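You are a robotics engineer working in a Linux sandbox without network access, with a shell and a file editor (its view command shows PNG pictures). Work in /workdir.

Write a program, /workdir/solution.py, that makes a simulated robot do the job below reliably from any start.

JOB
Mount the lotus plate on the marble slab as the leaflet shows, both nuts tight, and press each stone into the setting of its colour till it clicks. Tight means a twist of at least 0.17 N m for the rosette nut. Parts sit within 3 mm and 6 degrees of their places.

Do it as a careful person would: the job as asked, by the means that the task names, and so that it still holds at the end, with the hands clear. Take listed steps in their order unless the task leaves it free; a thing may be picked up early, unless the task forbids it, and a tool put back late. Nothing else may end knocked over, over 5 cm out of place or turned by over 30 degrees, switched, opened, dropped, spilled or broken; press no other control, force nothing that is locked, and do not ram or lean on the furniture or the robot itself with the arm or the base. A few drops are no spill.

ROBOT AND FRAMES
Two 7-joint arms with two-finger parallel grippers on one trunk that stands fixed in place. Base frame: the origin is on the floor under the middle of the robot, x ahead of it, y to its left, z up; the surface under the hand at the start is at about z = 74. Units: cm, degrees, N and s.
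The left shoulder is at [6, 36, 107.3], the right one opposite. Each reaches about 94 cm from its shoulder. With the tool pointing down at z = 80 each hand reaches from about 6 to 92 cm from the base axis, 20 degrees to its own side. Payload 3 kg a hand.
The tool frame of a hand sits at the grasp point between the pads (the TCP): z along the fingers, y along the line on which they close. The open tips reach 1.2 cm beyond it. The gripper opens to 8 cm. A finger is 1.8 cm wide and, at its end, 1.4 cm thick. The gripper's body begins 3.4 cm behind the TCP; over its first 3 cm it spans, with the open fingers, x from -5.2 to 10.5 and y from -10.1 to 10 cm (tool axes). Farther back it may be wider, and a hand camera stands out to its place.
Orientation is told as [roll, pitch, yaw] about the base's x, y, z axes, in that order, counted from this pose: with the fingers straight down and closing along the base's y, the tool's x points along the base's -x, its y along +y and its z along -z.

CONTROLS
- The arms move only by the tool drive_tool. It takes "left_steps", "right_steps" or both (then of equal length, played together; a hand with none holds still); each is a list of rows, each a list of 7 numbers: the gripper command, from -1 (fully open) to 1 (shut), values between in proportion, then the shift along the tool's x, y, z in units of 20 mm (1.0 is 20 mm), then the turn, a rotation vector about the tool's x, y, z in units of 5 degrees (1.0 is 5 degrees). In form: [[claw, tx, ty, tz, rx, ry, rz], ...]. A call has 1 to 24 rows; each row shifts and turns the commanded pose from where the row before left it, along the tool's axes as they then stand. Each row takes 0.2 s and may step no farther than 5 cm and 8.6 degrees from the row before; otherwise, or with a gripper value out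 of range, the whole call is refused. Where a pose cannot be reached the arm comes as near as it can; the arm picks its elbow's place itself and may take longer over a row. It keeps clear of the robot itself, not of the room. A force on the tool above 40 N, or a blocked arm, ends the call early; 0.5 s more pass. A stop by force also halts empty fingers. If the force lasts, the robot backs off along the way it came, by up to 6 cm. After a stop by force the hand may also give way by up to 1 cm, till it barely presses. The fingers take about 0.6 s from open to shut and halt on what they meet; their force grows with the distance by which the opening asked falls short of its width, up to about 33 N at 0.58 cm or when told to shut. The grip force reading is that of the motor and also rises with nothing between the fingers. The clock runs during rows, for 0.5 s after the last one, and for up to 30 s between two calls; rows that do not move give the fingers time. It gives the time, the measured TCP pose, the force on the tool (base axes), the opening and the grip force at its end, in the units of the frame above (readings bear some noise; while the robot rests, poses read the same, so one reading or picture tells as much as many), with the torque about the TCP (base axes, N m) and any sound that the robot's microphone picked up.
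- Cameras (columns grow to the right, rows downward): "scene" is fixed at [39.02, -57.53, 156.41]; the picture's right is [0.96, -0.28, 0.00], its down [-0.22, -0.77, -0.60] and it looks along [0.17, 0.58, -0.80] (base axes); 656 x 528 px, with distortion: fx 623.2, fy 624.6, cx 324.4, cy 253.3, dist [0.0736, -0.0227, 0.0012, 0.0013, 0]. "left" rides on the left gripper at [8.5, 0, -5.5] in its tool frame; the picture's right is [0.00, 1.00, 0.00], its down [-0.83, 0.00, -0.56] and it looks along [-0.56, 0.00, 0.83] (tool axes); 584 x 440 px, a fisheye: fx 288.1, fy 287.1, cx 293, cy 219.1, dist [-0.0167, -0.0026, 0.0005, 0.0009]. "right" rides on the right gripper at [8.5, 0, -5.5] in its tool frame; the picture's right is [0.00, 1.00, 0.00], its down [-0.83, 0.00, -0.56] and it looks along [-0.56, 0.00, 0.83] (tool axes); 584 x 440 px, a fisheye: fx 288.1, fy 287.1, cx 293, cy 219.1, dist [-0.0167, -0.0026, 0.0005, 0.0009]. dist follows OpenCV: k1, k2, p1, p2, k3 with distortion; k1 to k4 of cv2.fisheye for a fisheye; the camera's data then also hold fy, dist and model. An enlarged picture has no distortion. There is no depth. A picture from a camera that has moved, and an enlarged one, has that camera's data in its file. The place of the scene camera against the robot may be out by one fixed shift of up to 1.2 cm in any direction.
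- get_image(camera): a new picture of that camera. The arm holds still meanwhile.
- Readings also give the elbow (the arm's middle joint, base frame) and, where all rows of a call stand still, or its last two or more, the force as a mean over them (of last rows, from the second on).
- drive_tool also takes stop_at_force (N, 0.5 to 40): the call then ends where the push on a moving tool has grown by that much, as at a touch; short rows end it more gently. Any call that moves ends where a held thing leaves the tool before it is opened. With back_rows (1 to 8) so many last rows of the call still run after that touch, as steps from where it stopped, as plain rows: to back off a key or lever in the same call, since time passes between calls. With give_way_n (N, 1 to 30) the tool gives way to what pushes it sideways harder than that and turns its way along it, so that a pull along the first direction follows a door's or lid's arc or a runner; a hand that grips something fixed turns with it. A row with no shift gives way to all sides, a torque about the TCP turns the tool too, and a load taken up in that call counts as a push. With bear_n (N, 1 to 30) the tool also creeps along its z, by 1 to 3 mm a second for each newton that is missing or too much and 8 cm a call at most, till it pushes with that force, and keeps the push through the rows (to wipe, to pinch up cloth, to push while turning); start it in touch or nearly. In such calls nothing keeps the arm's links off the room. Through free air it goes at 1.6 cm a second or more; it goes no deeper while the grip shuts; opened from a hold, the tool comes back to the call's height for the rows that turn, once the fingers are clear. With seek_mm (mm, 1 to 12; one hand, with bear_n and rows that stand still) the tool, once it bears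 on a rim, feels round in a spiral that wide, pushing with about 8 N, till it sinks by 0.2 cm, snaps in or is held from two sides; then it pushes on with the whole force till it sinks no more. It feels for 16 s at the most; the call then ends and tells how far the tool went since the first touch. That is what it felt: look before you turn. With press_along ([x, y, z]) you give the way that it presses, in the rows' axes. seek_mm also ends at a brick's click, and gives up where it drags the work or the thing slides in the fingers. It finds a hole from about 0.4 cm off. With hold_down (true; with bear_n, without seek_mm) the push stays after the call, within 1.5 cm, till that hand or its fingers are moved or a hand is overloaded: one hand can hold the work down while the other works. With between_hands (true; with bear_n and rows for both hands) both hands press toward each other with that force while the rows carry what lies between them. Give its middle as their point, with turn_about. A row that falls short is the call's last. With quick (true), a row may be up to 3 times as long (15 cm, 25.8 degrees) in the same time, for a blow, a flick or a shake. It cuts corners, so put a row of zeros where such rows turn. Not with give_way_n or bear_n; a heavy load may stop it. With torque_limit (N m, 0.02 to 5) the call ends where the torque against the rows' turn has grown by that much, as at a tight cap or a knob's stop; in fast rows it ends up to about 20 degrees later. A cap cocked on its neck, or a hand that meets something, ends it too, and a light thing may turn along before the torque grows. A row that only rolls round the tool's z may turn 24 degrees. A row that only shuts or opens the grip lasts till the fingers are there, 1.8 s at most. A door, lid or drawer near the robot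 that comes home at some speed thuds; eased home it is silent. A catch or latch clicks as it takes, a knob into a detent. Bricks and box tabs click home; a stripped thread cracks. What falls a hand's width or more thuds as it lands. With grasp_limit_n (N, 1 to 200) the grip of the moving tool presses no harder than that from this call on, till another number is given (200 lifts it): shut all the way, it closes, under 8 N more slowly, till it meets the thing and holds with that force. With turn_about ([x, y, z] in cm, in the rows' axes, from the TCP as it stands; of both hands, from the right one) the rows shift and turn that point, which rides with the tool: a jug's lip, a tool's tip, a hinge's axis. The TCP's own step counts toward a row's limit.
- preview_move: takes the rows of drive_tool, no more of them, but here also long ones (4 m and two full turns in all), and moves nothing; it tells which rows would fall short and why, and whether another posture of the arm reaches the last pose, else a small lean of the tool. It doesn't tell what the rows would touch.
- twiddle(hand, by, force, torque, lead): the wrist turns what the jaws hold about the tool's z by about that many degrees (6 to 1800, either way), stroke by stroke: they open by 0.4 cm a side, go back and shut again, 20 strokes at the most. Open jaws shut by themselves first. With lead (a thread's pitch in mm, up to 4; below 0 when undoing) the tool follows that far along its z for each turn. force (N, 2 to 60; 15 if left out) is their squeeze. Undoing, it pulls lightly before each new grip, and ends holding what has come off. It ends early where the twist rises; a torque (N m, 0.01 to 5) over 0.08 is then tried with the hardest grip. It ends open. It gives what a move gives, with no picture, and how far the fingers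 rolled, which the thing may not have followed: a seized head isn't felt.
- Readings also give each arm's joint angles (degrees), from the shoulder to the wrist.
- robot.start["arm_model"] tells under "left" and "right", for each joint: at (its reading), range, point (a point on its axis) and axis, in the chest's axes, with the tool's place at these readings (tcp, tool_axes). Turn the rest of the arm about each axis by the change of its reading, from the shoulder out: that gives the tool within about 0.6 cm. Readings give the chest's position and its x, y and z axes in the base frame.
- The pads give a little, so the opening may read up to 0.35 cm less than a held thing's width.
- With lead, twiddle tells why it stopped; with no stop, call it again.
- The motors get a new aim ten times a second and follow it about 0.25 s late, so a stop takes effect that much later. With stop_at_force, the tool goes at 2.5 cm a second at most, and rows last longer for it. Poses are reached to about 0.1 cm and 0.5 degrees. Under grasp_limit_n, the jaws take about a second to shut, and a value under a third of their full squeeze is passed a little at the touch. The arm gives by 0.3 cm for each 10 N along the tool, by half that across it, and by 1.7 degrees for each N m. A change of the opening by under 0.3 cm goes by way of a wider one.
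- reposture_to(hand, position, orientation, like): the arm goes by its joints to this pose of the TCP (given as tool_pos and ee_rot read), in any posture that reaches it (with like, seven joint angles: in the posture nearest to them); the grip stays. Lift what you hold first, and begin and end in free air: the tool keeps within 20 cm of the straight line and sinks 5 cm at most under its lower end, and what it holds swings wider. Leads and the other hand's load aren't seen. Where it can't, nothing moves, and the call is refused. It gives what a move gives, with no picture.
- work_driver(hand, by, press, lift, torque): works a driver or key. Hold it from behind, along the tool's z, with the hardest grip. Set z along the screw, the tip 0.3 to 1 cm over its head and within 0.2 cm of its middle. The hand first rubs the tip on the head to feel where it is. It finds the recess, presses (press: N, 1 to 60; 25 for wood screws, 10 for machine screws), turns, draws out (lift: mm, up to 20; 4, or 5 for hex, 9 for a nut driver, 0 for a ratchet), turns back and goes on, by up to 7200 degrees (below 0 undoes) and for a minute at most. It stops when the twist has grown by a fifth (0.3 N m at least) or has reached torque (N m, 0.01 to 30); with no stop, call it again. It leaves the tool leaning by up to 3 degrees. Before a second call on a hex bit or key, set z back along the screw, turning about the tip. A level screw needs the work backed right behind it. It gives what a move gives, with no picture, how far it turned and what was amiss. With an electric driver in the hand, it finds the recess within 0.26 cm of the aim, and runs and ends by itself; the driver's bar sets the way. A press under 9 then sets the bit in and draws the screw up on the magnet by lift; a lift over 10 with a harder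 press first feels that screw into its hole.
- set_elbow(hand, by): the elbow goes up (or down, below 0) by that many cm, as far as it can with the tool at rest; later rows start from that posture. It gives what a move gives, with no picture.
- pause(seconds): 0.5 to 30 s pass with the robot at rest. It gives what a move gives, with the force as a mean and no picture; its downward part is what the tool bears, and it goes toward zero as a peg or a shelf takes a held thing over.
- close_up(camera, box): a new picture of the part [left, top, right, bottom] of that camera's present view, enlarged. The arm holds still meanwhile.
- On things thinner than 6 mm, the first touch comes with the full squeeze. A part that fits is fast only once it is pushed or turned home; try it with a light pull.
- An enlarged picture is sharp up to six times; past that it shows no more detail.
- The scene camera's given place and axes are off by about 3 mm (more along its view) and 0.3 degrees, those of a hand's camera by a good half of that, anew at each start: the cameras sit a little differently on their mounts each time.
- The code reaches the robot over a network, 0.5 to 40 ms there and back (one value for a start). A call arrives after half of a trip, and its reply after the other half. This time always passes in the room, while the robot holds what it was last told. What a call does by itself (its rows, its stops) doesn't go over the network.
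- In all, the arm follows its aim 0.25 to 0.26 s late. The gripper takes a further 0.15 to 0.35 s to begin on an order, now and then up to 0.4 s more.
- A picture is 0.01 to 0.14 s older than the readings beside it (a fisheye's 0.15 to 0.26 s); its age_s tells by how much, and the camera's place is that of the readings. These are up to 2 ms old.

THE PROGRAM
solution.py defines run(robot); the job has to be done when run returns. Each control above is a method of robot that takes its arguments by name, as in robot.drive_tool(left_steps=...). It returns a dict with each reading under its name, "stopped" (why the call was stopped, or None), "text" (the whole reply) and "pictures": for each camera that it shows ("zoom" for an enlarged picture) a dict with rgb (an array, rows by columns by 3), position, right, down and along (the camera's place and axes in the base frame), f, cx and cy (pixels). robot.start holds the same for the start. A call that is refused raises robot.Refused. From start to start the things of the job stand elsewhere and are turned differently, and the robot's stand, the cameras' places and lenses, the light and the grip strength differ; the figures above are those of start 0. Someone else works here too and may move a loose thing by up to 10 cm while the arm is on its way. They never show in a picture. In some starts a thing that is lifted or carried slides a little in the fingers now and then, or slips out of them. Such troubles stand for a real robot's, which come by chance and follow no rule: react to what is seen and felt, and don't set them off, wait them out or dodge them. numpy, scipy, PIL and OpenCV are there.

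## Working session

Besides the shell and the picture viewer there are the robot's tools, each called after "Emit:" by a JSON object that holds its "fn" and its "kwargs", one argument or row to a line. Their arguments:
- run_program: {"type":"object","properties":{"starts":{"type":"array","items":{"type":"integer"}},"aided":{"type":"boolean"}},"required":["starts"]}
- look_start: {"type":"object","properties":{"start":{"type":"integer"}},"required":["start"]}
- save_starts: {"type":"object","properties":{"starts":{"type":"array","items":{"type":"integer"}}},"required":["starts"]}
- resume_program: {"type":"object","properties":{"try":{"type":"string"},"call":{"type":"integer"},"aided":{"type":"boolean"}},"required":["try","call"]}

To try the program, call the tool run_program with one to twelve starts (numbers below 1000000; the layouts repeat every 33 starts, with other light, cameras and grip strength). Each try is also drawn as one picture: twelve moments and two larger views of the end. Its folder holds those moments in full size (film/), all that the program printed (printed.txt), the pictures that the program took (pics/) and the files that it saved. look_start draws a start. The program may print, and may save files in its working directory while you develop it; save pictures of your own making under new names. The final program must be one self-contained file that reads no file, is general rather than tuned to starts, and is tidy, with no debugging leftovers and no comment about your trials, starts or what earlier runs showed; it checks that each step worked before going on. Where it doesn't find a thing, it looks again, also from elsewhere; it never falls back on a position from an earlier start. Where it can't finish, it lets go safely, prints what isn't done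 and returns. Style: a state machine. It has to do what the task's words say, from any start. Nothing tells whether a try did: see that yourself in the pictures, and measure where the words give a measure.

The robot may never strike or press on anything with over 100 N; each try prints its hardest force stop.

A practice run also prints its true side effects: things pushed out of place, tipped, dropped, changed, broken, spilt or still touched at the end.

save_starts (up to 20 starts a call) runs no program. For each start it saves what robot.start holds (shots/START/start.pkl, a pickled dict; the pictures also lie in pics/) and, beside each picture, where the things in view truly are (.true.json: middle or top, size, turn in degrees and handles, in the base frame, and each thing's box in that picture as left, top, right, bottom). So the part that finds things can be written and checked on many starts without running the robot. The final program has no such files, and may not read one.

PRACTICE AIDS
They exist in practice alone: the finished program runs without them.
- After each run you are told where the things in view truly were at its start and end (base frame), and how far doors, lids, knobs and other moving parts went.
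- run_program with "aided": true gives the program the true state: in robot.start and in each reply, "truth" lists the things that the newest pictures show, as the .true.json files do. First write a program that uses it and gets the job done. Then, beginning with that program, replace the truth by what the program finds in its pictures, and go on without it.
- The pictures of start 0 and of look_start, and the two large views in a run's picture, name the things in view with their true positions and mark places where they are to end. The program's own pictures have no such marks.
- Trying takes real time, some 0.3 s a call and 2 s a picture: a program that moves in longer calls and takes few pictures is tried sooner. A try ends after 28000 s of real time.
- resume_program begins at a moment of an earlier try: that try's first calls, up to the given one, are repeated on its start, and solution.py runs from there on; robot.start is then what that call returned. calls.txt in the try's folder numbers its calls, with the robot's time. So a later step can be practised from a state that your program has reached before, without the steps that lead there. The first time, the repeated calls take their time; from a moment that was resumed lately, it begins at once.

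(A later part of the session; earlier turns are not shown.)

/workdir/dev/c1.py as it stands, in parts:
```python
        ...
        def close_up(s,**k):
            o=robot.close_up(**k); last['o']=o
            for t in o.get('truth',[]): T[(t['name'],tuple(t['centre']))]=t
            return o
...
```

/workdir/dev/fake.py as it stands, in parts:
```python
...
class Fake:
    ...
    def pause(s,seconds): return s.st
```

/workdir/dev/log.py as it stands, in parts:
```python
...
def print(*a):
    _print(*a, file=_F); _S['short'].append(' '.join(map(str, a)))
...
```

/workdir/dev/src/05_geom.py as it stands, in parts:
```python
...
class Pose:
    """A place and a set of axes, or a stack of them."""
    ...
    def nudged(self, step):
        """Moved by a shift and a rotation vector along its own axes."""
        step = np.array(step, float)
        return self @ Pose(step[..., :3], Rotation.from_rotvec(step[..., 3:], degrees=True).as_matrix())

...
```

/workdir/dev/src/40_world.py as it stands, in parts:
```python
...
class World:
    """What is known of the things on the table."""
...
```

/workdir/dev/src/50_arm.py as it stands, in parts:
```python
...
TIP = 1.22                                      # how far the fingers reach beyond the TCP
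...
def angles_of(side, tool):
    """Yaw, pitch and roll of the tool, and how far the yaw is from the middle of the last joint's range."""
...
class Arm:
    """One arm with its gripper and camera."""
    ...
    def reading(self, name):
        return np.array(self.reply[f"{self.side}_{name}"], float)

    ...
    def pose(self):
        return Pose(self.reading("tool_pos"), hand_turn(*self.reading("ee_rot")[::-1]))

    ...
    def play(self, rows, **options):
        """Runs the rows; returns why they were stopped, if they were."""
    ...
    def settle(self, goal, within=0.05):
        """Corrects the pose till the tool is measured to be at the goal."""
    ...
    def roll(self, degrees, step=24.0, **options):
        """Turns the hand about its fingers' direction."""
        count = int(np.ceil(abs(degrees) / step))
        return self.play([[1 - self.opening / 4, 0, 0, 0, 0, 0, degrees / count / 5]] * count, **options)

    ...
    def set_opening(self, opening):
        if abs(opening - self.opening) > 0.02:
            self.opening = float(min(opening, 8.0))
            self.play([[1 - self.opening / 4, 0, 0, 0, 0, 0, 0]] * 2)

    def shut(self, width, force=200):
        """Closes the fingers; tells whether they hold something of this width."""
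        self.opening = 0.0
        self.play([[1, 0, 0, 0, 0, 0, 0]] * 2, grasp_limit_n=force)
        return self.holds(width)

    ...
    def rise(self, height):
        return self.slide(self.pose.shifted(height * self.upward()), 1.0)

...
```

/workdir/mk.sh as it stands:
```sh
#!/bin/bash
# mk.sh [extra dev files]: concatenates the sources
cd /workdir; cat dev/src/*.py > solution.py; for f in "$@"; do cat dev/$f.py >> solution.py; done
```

```bash
cd /workdir; cat > dev/exp_nut.py <<'E'

np.set_printoptions(suppress=True, linewidth=200)
def run(robot):
    w=World(); a=Arm(robot,'left',w); a.opening=3.3
    def nut():
        r=robot.close_up(camera='left',box=[240,260,340,360])
        return [(t['centre'],t['yaw']) for t in r['truth'] if 'nut' in t['name'] and t['centre'][2]>78][0]
    def ready(force,z=0.8,off=0):
        a.set_opening(3.3); a.roll(angles_of('left',a.pose)[1]-60 or .01)
        a.settle(Pose([*nut()[0][:2],77.4+z+TIP],a.pose.R).nudged([off,0,0,0,0,0])); a.shut(2.45,force)
    def samples(n):
        m=[]
        for _ in range(n):
            a.reply=robot.pause(seconds=0.5); m.append(-a.reading('moment')@a.pose.axis)
        return np.array(m)
    ready(200); a.roll(-60,6); print('undone',nut()[1]); ready(200); o=[]
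    for i in range(36):
        a.roll(2); m=samples(8 if i>10 else 3); o.append(f"{nut()[1]:.0f}/{m.mean():.2f}/{m.std():.2f}/{a.gap}")
        if i==28: print(np.sort(samples(30)).round(2))
    print(*o)
    for z,off in((0.8,0),(0.8,0),(0.6,0),(1.15,0),(0.8,0.5),(0.8,-0.5),(0.8,0.8),(0.8,-0.8)):
        ready(200,z,off); o=[]
        for i in range(18):
            a.roll(2.5) if not off else a.play([[1,0,0,0,0,0,.5]],turn_about=[-off,0,0])
            m=samples(2); o.append(f"{m.mean():.2f}")
        print(z,off,nut()[1],a.gap,*o)
    a.set_opening(3.3); a.rise(3)
E
./mk.sh exp_nut
```

```text
(no output)
```

Emit:
{"fn": "resume_program", "kwargs": {
  "try": "runs/021_start108",
  "call": 196,
  "aided": true
}}

```text
start 108: the program ran to its end; ended at 1038 s after 849 calls; force stops 0; side effects: none; picture: runs/023_start108/film.png
truly, at the start (base frame, cm): marble slab middle [70.3, -6.3, 77.0], turned -13.0 degrees; lotus plate middle [70.5, 17.8, 76.0], turned 0.0 degrees; rosette nut middle [56.5, 23.3, 76.1], turned 68.0 degrees; rosette nut middle [45.8, 8.4, 74.9], turned -41.0 degrees; white stone middle [65.8, -22.1, 76.0], turned 166.0 degrees; purple stone middle [77.1, -24.4, 76.0], turned 85.0 degrees; orange stone middle [46.8, -14.7, 74.8], turned 2.0 degrees; teal stone middle [49.2, 4.2, 74.8], turned 20.0 degrees; pink stone middle [76.3, -32.2, 76.0], turned -68.0 degrees; green stone middle [46.3, -19.2, 74.8], turned -65.0 degrees; black stone middle [48.6, -3.6, 74.8], turned 112.0 degrees; red stone middle [65.9, -27.2, 76.5], turned 67.0 degrees; blue stone middle [55.2, -27.7, 76.0], turned 168.0 degrees; yellow stone middle [45.9, -17.6, 74.8], turned -178.0 degrees; blue work t-shirt middle [64.9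, 39.1, 79.0]; grey work board middle [67.0, -5.0, 74.6], turned -90.0 degrees
truly, at the end (base frame, cm): marble slab middle [70.4, -6.1, 77.0], turned -14.0 degrees; lotus plate middle [70.9, -4.3, 78.2], turned -14.0 degrees; rosette nut middle [56.6, 23.4, 76.1], turned 68.0 degrees; rosette nut middle [61.8, -3.9, 78.7], turned 126.0 degrees; white stone middle [65.8, -22.0, 76.0], turned 166.0 degrees; purple stone middle [77.1, -24.3, 76.0], turned 85.0 degrees; orange stone middle [46.8, -14.7, 74.8], turned 2.0 degrees; teal stone middle [49.2, 4.2, 74.8], turned 20.0 degrees; pink stone middle [76.3, -32.1, 76.0], turned -68.0 degrees; green stone middle [46.3, -19.2, 74.8], turned -65.0 degrees; black stone middle [48.6, -3.6, 74.8], turned 112.0 degrees; red stone middle [65.9, -27.1, 76.5], turned 67.0 degrees; blue stone middle [55.2, -27.6, 76.0], turned 168.0 degrees; yellow stone middle [45.9, -17.6, 74.8], turned -178.0 degrees; grey work board middle [67.1, -4.9, 74.6], turned -90.0 degrees; plaque leaflet middle [96.6, -7.2, 87.3], turned -90.0 degrees
undone -158.0
[-0.07 -0.06 -0.06 -0.06 -0.05 -0.05 -0.05 -0.04 -0.04 -0.04 -0.04 -0.04 -0.04 -0.04 -0.04 -0.03 -0.03 -0.03 -0.03 -0.03 -0.02 -0.02 -0.02 -0.02 -0.01 -0.01 -0.01 -0.   -0.    0.02]
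-159/-0.01/0.02/2.5 -161/-0.00/0.02/2.5 -163/-0.01/0.02/2.5 -165/-0.01/0.01/2.5 -167/0.00/0.00/2.5 -169/-0.01/0.03/2.5 -171/-0.01/0.02/2.5 -173/-0.00/0.02/2.5 -175/-0.01/0.02/2.5 -177/0.01/0.02/2.5 -179/0.00/0.01/2.5 179/-0.01/0.01/2.5 177/-0.00/0.01/2.5 175/-0.02/0.03/2.5 173/-0.00/0.01/2.5 171/-0.01/0.02/2.5 170/0.00/0.02/2.5 168/0.01/0.02/2.5 166/0.01/0.02/2.5 164/-0.01/0.02/2.5 162/-0.01/0.02/2.5 160/-0.01/0.03/2.49 159/-0.00/0.02/2.49 158/0.01/0.03/2.48 159/-0.02/0.01/2.43 159/-0.02/0.03/2.44 158/0.01/0.03/2.44 156/0.01/0.03/2.44 154/0.01/0.03/2.44 152/0.02/0.02/2.44 150/0.03/0.02/2.44 148/0.04/0.02/2.44 147/0.02/0.02/2.44 145/0.04/0.04/2.44 144/0.02/0.05/2.44 142/0.05/0.03/2.44
0.8 0 134.0 2.43 0.04 0.10 0.17 0.14 0.14 0.08 0.06 0.06 0.02 -0.02 0.06 -0.09 -0.07 -0.14 -0.06 -0.10 0.02 0.12
0.8 0 133.0 2.45 -0.09 0.01 0.12 0.12 0.19 0.12 0.06 0.12 0.10 0.08 0.07 0.05 -0.06 -0.06 -0.04 -0.07 0.05 0.09
0.6 0 132.0 2.42 -0.08 0.01 0.00 0.05 0.14 0.19 0.08 0.11 0.07 0.12 0.05 0.04 -0.03 0.04 -0.07 -0.15 -0.22 0.03
1.15 0 131.0 2.42 -0.00 -0.05 -0.04 0.08 0.13 0.16 0.16 0.05 0.15 0.11 0.03 0.13 -0.04 0.05 -0.12 -0.13 -0.20 0.03
0.8 0.5 130.0 2.42 -0.04 -0.13 -0.06 0.09 -0.02 0.16 0.18 0.13 0.11 0.18 0.07 -0.01 0.06 0.02 0.12 0.08 -0.05 -0.05
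0.8 -0.5 127.0 2.41 -0.01 -0.04 -0.12 -0.04 0.14 0.29 0.23 0.16 0.18 0.18 0.24 0.25 0.07 0.13 0.08 0.08 0.09 0.18
0.8 0.8 126.0 2.3 -0.05 0.06 -0.07 0.04 0.03 -0.03 0.17 0.13 0.15 0.08 0.05 -0.06 -0.03 0.01 0.09 0.09 0.07 0.06
0.8 -0.8 126.0 2.33 -0.12 -0.07 -0.07 -0.07 0.02 0.07 0.12 0.18 0.03 0.16 0.08 0.13 -0.00 -0.07 -0.00 0.07 0.09 0.13
```

```bash
cd /workdir; tail -2 runs/023_start108/calls.txt; cat > dev/exp_nut.py <<'E'

np.set_printoptions(suppress=True, linewidth=200)
def run(robot):
    w=World(); a=Arm(robot,'left',w); a.opening=3.3
    def nut():
        r=robot.close_up(camera='left',box=[240,260,340,360])
        return [(t['centre'],t['yaw']) for t in r['truth'] if 'nut' in t['name'] and t['centre'][2]>78][0]
    def ready(force,z=0.8,off=0):
        a.set_opening(3.3); a.roll(angles_of('left',a.pose)[1]-60 or .01)
        a.settle(Pose([*nut()[0][:2],77.4+z+TIP],a.pose.R).nudged([off,0,0,0,0,0])); a.shut(2.45,force)
    def samples(n,off):
        m=[]
        for _ in range(n):
            a.reply=robot.pause(seconds=0.5); P=a.pose
            m.append(-(a.reading('moment')+np.cross(P.R[:,0]*off/100,a.reading('ft_force')))@P.axis)
        return np.array(m)
    for z,off in((0.8,-0.5),(0.8,0.5),(0.8,0),(0.8,-0.3),(0.8,0.3),(0.8,-0.6),(0.8,0.6),(0.55,-0.5),(1.1,-0.5)):
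        ready(200,z,off); o=[]; F=[]
        for i in range(15):
            a.play([[1,0,0,0,0,0,.6]],turn_about=[-off,0,0])
            m=samples(4,off); o.append(f"{m.mean()*100:.0f}/{(a.gap-2.4)*100:.0f}"); F.append(np.linalg.norm(a.reading('ft_force')))
        print(z,off,nut()[1],round(np.mean(F),1),'|',*o)
    a.set_opening(3.3); a.rise(3)
E
./mk.sh exp_nut
```

```text
1044 1037.2 s drive_tool
1045 1038.4 s drive_tool
```

Emit:
{"fn": "resume_program", "kwargs": {
  "try": "runs/023_start108",
  "call": 1044,
  "aided": true
}}

```text
start 108: the program ran to its end; ended at 1757 s after 763 calls; force stops 0; side effects: none; picture: runs/024_start108/film.png
truly, at the start (base frame, cm): marble slab middle [70.3, -6.3, 77.0], turned -13.0 degrees; lotus plate middle [70.5, 17.8, 76.0], turned 0.0 degrees; rosette nut middle [56.5, 23.3, 76.1], turned 68.0 degrees; rosette nut middle [45.8, 8.4, 74.9], turned -41.0 degrees; white stone middle [65.8, -22.1, 76.0], turned 166.0 degrees; purple stone middle [77.1, -24.4, 76.0], turned 85.0 degrees; orange stone middle [46.8, -14.7, 74.8], turned 2.0 degrees; teal stone middle [49.2, 4.2, 74.8], turned 20.0 degrees; pink stone middle [76.3, -32.2, 76.0], turned -68.0 degrees; green stone middle [46.3, -19.2, 74.8], turned -65.0 degrees; black stone middle [48.6, -3.6, 74.8], turned 112.0 degrees; red stone middle [65.9, -27.2, 76.5], turned 67.0 degrees; blue stone middle [55.2, -27.7, 76.0], turned 168.0 degrees; yellow stone middle [45.9, -17.6, 74.8], turned -178.0 degrees; blue work t-shirt middle [64.9, 39.1, 79.0]; grey work board middle [67.0, -5.0, 74.6], turned -90.0 degrees
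truly, at the end (base frame, cm): marble slab middle [70.2, -5.8, 77.0], turned -15.0 degrees; lotus plate middle [70.8, -4.1, 78.2], turned -15.0 degrees; rosette nut middle [56.5, 23.4, 76.1], turned 68.0 degrees; rosette nut middle [61.7, -3.5, 78.7], turned 119.0 degrees; white stone middle [65.8, -22.0, 76.0], turned 166.0 degrees; purple stone middle [77.1, -24.3, 76.0], turned 85.0 degrees; orange stone middle [46.8, -14.7, 74.8], turned 2.0 degrees; teal stone middle [49.2, 4.2, 74.8], turned 20.0 degrees; pink stone middle [76.3, -32.1, 76.0], turned -68.0 degrees; green stone middle [46.3, -19.2, 74.8], turned -65.0 degrees; black stone middle [48.6, -3.6, 74.8], turned 112.0 degrees; red stone middle [65.9, -27.1, 76.5], turned 67.0 degrees; blue stone middle [55.2, -27.6, 76.0], turned 168.0 degrees; yellow stone middle [45.9, -17.6, 74.8], turned -178.0 degrees; grey work board middle [67.0, -4.9, 74.6], turned -90.0 degrees; plaque leaflet middle [96.6, -7.2, 87.3], turned -90.0 degrees
0.8 -0.5 124.0 5.1 | -8/11 -6/10 -13/8 -5/9 5/2 17/6 21/5 14/7 5/9 10/12 13/14 -1/8 -6/4 10/5 12/3
0.8 0.5 122.0 7.5 | -1/11 -2/8 -4/7 -7/4 -4/2 4/1 19/2 25/3 14/3 20/7 16/8 24/9 7/6 -1/1 -5/4
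0.8 0 122.0 3.4 | 2/10 6/10 1/12 -8/7 -9/8 -10/4 7/2 19/3 16/5 13/8 7/10 9/9 5/9 2/9 -4/11
0.8 -0.3 122.0 2.0 | 8/13 -1/12 -3/11 -11/9 -16/5 -7/2 1/1 26/2 15/5 11/5 1/13 -0/9 4/10 -2/10 1/6
0.8 0.3 121.0 1.9 | 6/15 4/12 -6/11 -6/8 -13/7 -17/3 -0/3 24/2 12/7 8/8 7/14 1/15 -1/15 -6/12 -4/11
0.8 -0.6 121.0 3.9 | 7/15 -0/14 1/13 -1/10 -18/4 -2/3 5/0 14/1 16/2 16/7 17/9 8/10 7/10 4/7 8/5
0.8 0.6 121.0 2.9 | 2/15 1/11 -4/10 -3/9 -11/8 -12/8 5/7 15/8 10/8 7/11 6/11 3/12 1/11 -3/11 1/10
0.55 -0.5 120.0 3.7 | 2/13 6/13 -4/11 -4/10 -10/10 -19/5 3/1 9/1 30/6 16/9 11/11 21/9 19/10 5/9 -4/4
1.1 -0.5 119.0 5.0 | 8/11 2/11 1/10 -1/5 -2/8 -2/2 -7/4 10/-3 12/4 25/5 20/8 21/5 22/6 7/5 -2/-1
```

```bash
cd /workdir; grep -h heard runs/021*/log.txt | sort | uniq -c; F='grep -E -v pic.|step|stroke|heard|twists|^>.(tighten|run_down|recover)|not.tight'; echo == 105; $F runs/021_start105/log.txt | sed -n '8,42p' | cut -c1-200; echo == 107;  $F runs/021_start107/log.txt | awk '/locate_part \[.black/{c=1} c' | uniq | cut -c1-200 | awk '!/locate_part/ || n++<3' | head -70
```

```text
      1     heard pop
    117     heard snap
== 105
    plate in hand [ 0.01 -0.05  0.04] [ 0.12  0.78 -0.53] 0.71
    stopped stopped in row 8 (left hand): the force on the tool changed by as much as was asked; the commanded pose now li
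    plate down 0.06 [-0.6  0.5 -3.3]
> locate_plate ['plate'] l t=131 cpu=27
> locate_part ['nut'] l t=139 cpu=27
    plan ('nut', [54.72, 19.47, 74.9], 0) set_down left 4.7 [-176.   24.    0.] [0.51 0.   1.08] 1.0 [('rosette nut', [54.7, 19.5, 74.9], 0)]
> set_down ['nut'] l t=165 cpu=36
    hold nut [ 0.02 -0.   -0.04] 1.11 3.32 3.31
> locate_part ['nut'] l t=173 cpu=37
    plan ('nut', [51.85, 15.83, 74.9], 0) start_nut left 2.0 [-180.    0.    0.] [0.   0.   0.86] 1.0 [('rosette nut', [51.8, 15.9, 74.9], 0)]
> start_nut ['nut'] l t=192 cpu=40
    hold nut [0.   0.   0.08] 2.51 3.3 3.26
    stopped stopped in row 9 (left hand): the force on the tool changed by as much as was asked; the commanded pose now li
    nut touch [-0.08  0.    0.48] [ 0.2 -0.7  0.9] 216
    nut seat [ 0.07  0.1  -0.07]
> locate_part ['nut'] l t=490 cpu=42
    plan ('nut', [61.96, 24.8, 76.1], 0) start_nut left 5.5 [90. -6.  0.] [-0.03  0.    0.96] 1.0 [('rosette nut', [61.9, 24.8, 76.1], 0)]
> start_nut ['nut'] l t=521 cpu=46
start_nut: the hand has no room to turn the nut
> start_nut ['nut'] l t=523 cpu=46
start_nut: the hand has no room to turn the nut
> set_down ['nut'] l t=524 cpu=46
    hold nut [ 0. -0.  0.] -0.32 3.34 3.34
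> locate_part ['nut'] l t=533 cpu=47
    plan ('nut', [52.04, 15.99, 74.9], 0) start_nut right 2.5 [-2. -6. -0.] [-0.03  0.    0.96] 1.0 [('rosette nut', [52.1, 16.0, 74.9], 0)]
> start_nut ['nut'] r t=559 cpu=52
    hold nut [-0.01  0.   -0.1 ] -1.16 3.23 3.2
    stopped stopped in row 10 (right hand): the force on the tool changed by as much as was asked; the commanded pose now 
    nut touch [0.16 0.06 0.52] [0.9 1.4 1. ] 216
> give_up ['nut'] r t=1098 cpu=56
> locate_part ['red'] r t=1098 cpu=56
    plan ('red', [82.13, -24.11, 76.53], 0) press_stone right 2.9 [30. -6. -0.] [-0.03  0.    1.43] 1.0 [('red stone', [82.2, -24.1, 76.5], 0)]
> press_stone ['red'] r t=1126 cpu=58
    hold red [ 0.   -0.    0.04] 1.53 2.93 2.92
    plate [0.07 0.03 0.  ]
== 107
> locate_part ['black'] r t=753 cpu=70
> locate_part ['black'] l t=765 cpu=75
locate_part: there is no free view of the place
> give_up ['black'] l t=795 cpu=85
    plan ('white', [92.73, -20.98, 76.04], 0) set_down right 5.4 [184.  42.   0.] [-0.69  0.    0.99] 1.0 [('white stone', [92.7, -21.0, 76.0], 0)]
    plan ('white', [92.71, -20.99, 76.04], 0) set_down right 7.2 [ 13. -30.   0.] [-0.08  0.    1.17] 1.0 [('white stone', [92.7, -21.0, 76.0], 0)]
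> set_down ['white'] r t=847 cpu=95
    hold white [-0.02  0.   -0.04] 1.35 1.72 1.57
    plan ('white', [57.92, -6.09, 74.83], 0) press_stone right 2.8 [10.  0.  0.] [0.   0.   1.15] 1.0 [('white stone', [57.9, -6.1, 74.8], 0)]
> press_stone ['white'] r t=878 cpu=99
    hold white [-0.   -0.    0.06] 2.82 1.18 1.15
    plate [0.01 0.02 0.  ]
    stopped stopped in row 8 (right hand): the force on the tool changed by as much as was asked; the commanded pose now l
    push white [ 0.02 -0.06 -0.04] [-0.3 -0.2  0.5] ['snap']
    plan ('yellow', [63.47, 2.74, 76.04], 0) press_stone right 3.1 [-20.  -6.   0.] [-0.02  0.    1.15] 1.0 [('yellow stone', [63.5, 2.7, 76.0], 0)]
> press_stone ['yellow'] r t=911 cpu=104
    hold yellow [-0.   -0.   -0.03] 1.64 2.72 2.59
    plate [ 0.01 -0.04  0.  ]
    stopped stopped in row 8 (right hand): the force on the tool changed by as much as was asked; the commanded pose now l
    push yellow [-0.07 -0.03 -0.18] [ 0.3 -0.2 -0.5] []
    stopped stopped in row 3 (right hand): it sank and bears again, or is held from two sides; the commanded pose is now t
    seek yellow [ 0.05 -0.04  0.05] [ 0.2 -0.1  0.3] ['snap'] stopped in row 3 (right hand): it sank and bears again, or is held from two sides; the commanded pose is now the measured one
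    plan ('green', [88.3, -26.09, 76.04], 0) press_stone right 4.6 [170.  24.   0.] [-0.73  0.    1.16] 1.0 [('green stone', [88.3, -26.1, 76.0], 0)]
> press_stone ['green'] r t=952 cpu=108
    hold green [-0.07  0.    0.16] 1.32 1.32 1.09
    plate [-0.06  0.04  0.  ]
    stopped stopped in row 5 (right hand): the force on the tool changed by as much as was asked; the commanded pose now l
    push green [ 0.14  0.05 -0.27] [-0.1 -1.1  0. ] []
    stopped stopped in row 3 (right hand): it sank and bears again, or is held from two sides; the commanded pose is now t
    seek green [-0.05  0.09 -0.05] [ 0.7  0.3 -0.4] ['snap'] stopped in row 3 (right hand): it sank and bears again, or is held from two sides; the commanded pose is now the measured one
    plan ('pink', [91.43, -11.17, 76.04], 0) set_down right 7.9 [203.  42.   0.] [-0.29  0.    1.09] 1.0 [('pink stone', [91.4, -11.2, 76.0], 0)]
> set_down ['pink'] r t=990 cpu=113
    hold pink [0. 0. 0.] 0.0 0.0 0.0
    stopped stopped in row 1 (right hand): the held thing left the tool; the commanded pose is now the measured one
set_down: the right hand was stopped on its way: stopped in row 1 (right hand): the held thing left the tool; the commanded pose is now the measured one
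> search ['pink'] r t=993 cpu=114
> give_up ['pink'] r t=1078 cpu=159
    plan ('orange', [61.34, -19.06, 76.04], 0) press_stone right 3.4 [180.  -6.   0.] [-0.02  0.    1.05] 1.0 [('orange stone', [61.3, -19.1, 76.0], 0)]
> press_stone ['orange'] r t=1104 cpu=164
    hold orange [-0.02 -0.   -0.16] -0.99 2.8 2.24
    plate [ 0.08 -0.04  0.  ]
    stopped stopped in row 6 (right hand): the force on the tool changed by as much as was asked; the commanded pose now l
    push orange [-0.02 -0.05 -0.37] [-0.4 -0.6  0.5] []
    stopped stopped in row 3 (right hand): it sank and bears again, or is held from two sides; the commanded pose is now t
    seek orange [ 0.26 -0.01  0.01] [1.5 0.3 0.9] ['snap'] stopped in row 3 (right hand): it sank and bears again, or is held from two sides; the commanded pose is now the measured one
    plan ('purple', [73.71, -18.7, 76.04], 0) press_stone right 3.0 [90. -0.  0.] [0.   0.   1.15] 1.0 [('purple stone', [73.7, -18.7, 76.0], 0)]
> press_stone ['purple'] r t=1141 cpu=167
    hold purple [ 0.   -0.    0.03] 1.83 2.92 2.9
    plate [-0.01  0.04  0.  ]
    stopped stopped in row 8 (right hand): the force on the tool changed by as much as was asked; the commanded pose now l
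    push purple [0.01 0.07 0.02] [ 1.2 -0.6 -1.2] ['snap']
    plan ('blue', [59.06, -15.63, 74.83], 0) press_stone right 3.8 [160. -18.  -0.] [0.75 0.   1.06] 1.0 [('blue stone', [59.0, -15.7, 74.8], 0)]
> press_stone ['blue'] r t=1172 cpu=170
    hold blue [-0.01 -0.   -0.03] 0.74 3.2 3.06
    plate [-0.04 -0.    0.  ]
    stopped stopped in row 7 (right hand): the force on the tool changed by as much as was asked; the commanded pose now l
    push blue [ 0.12  0.03 -0.06] [-3.4 -1.5  1.3] ['snap']
> finish [] r t=1187 cpu=170
Not done: black, pink
VERDICT [('black', [27.31, -9.28, -2.7]), ('pink', [11.29, 16.1, -3.9])] [[-8.8, -0.0, 1.3], [8.8, -0.1, 1.3]]
> finish [] r t=1199 cpu=170
```

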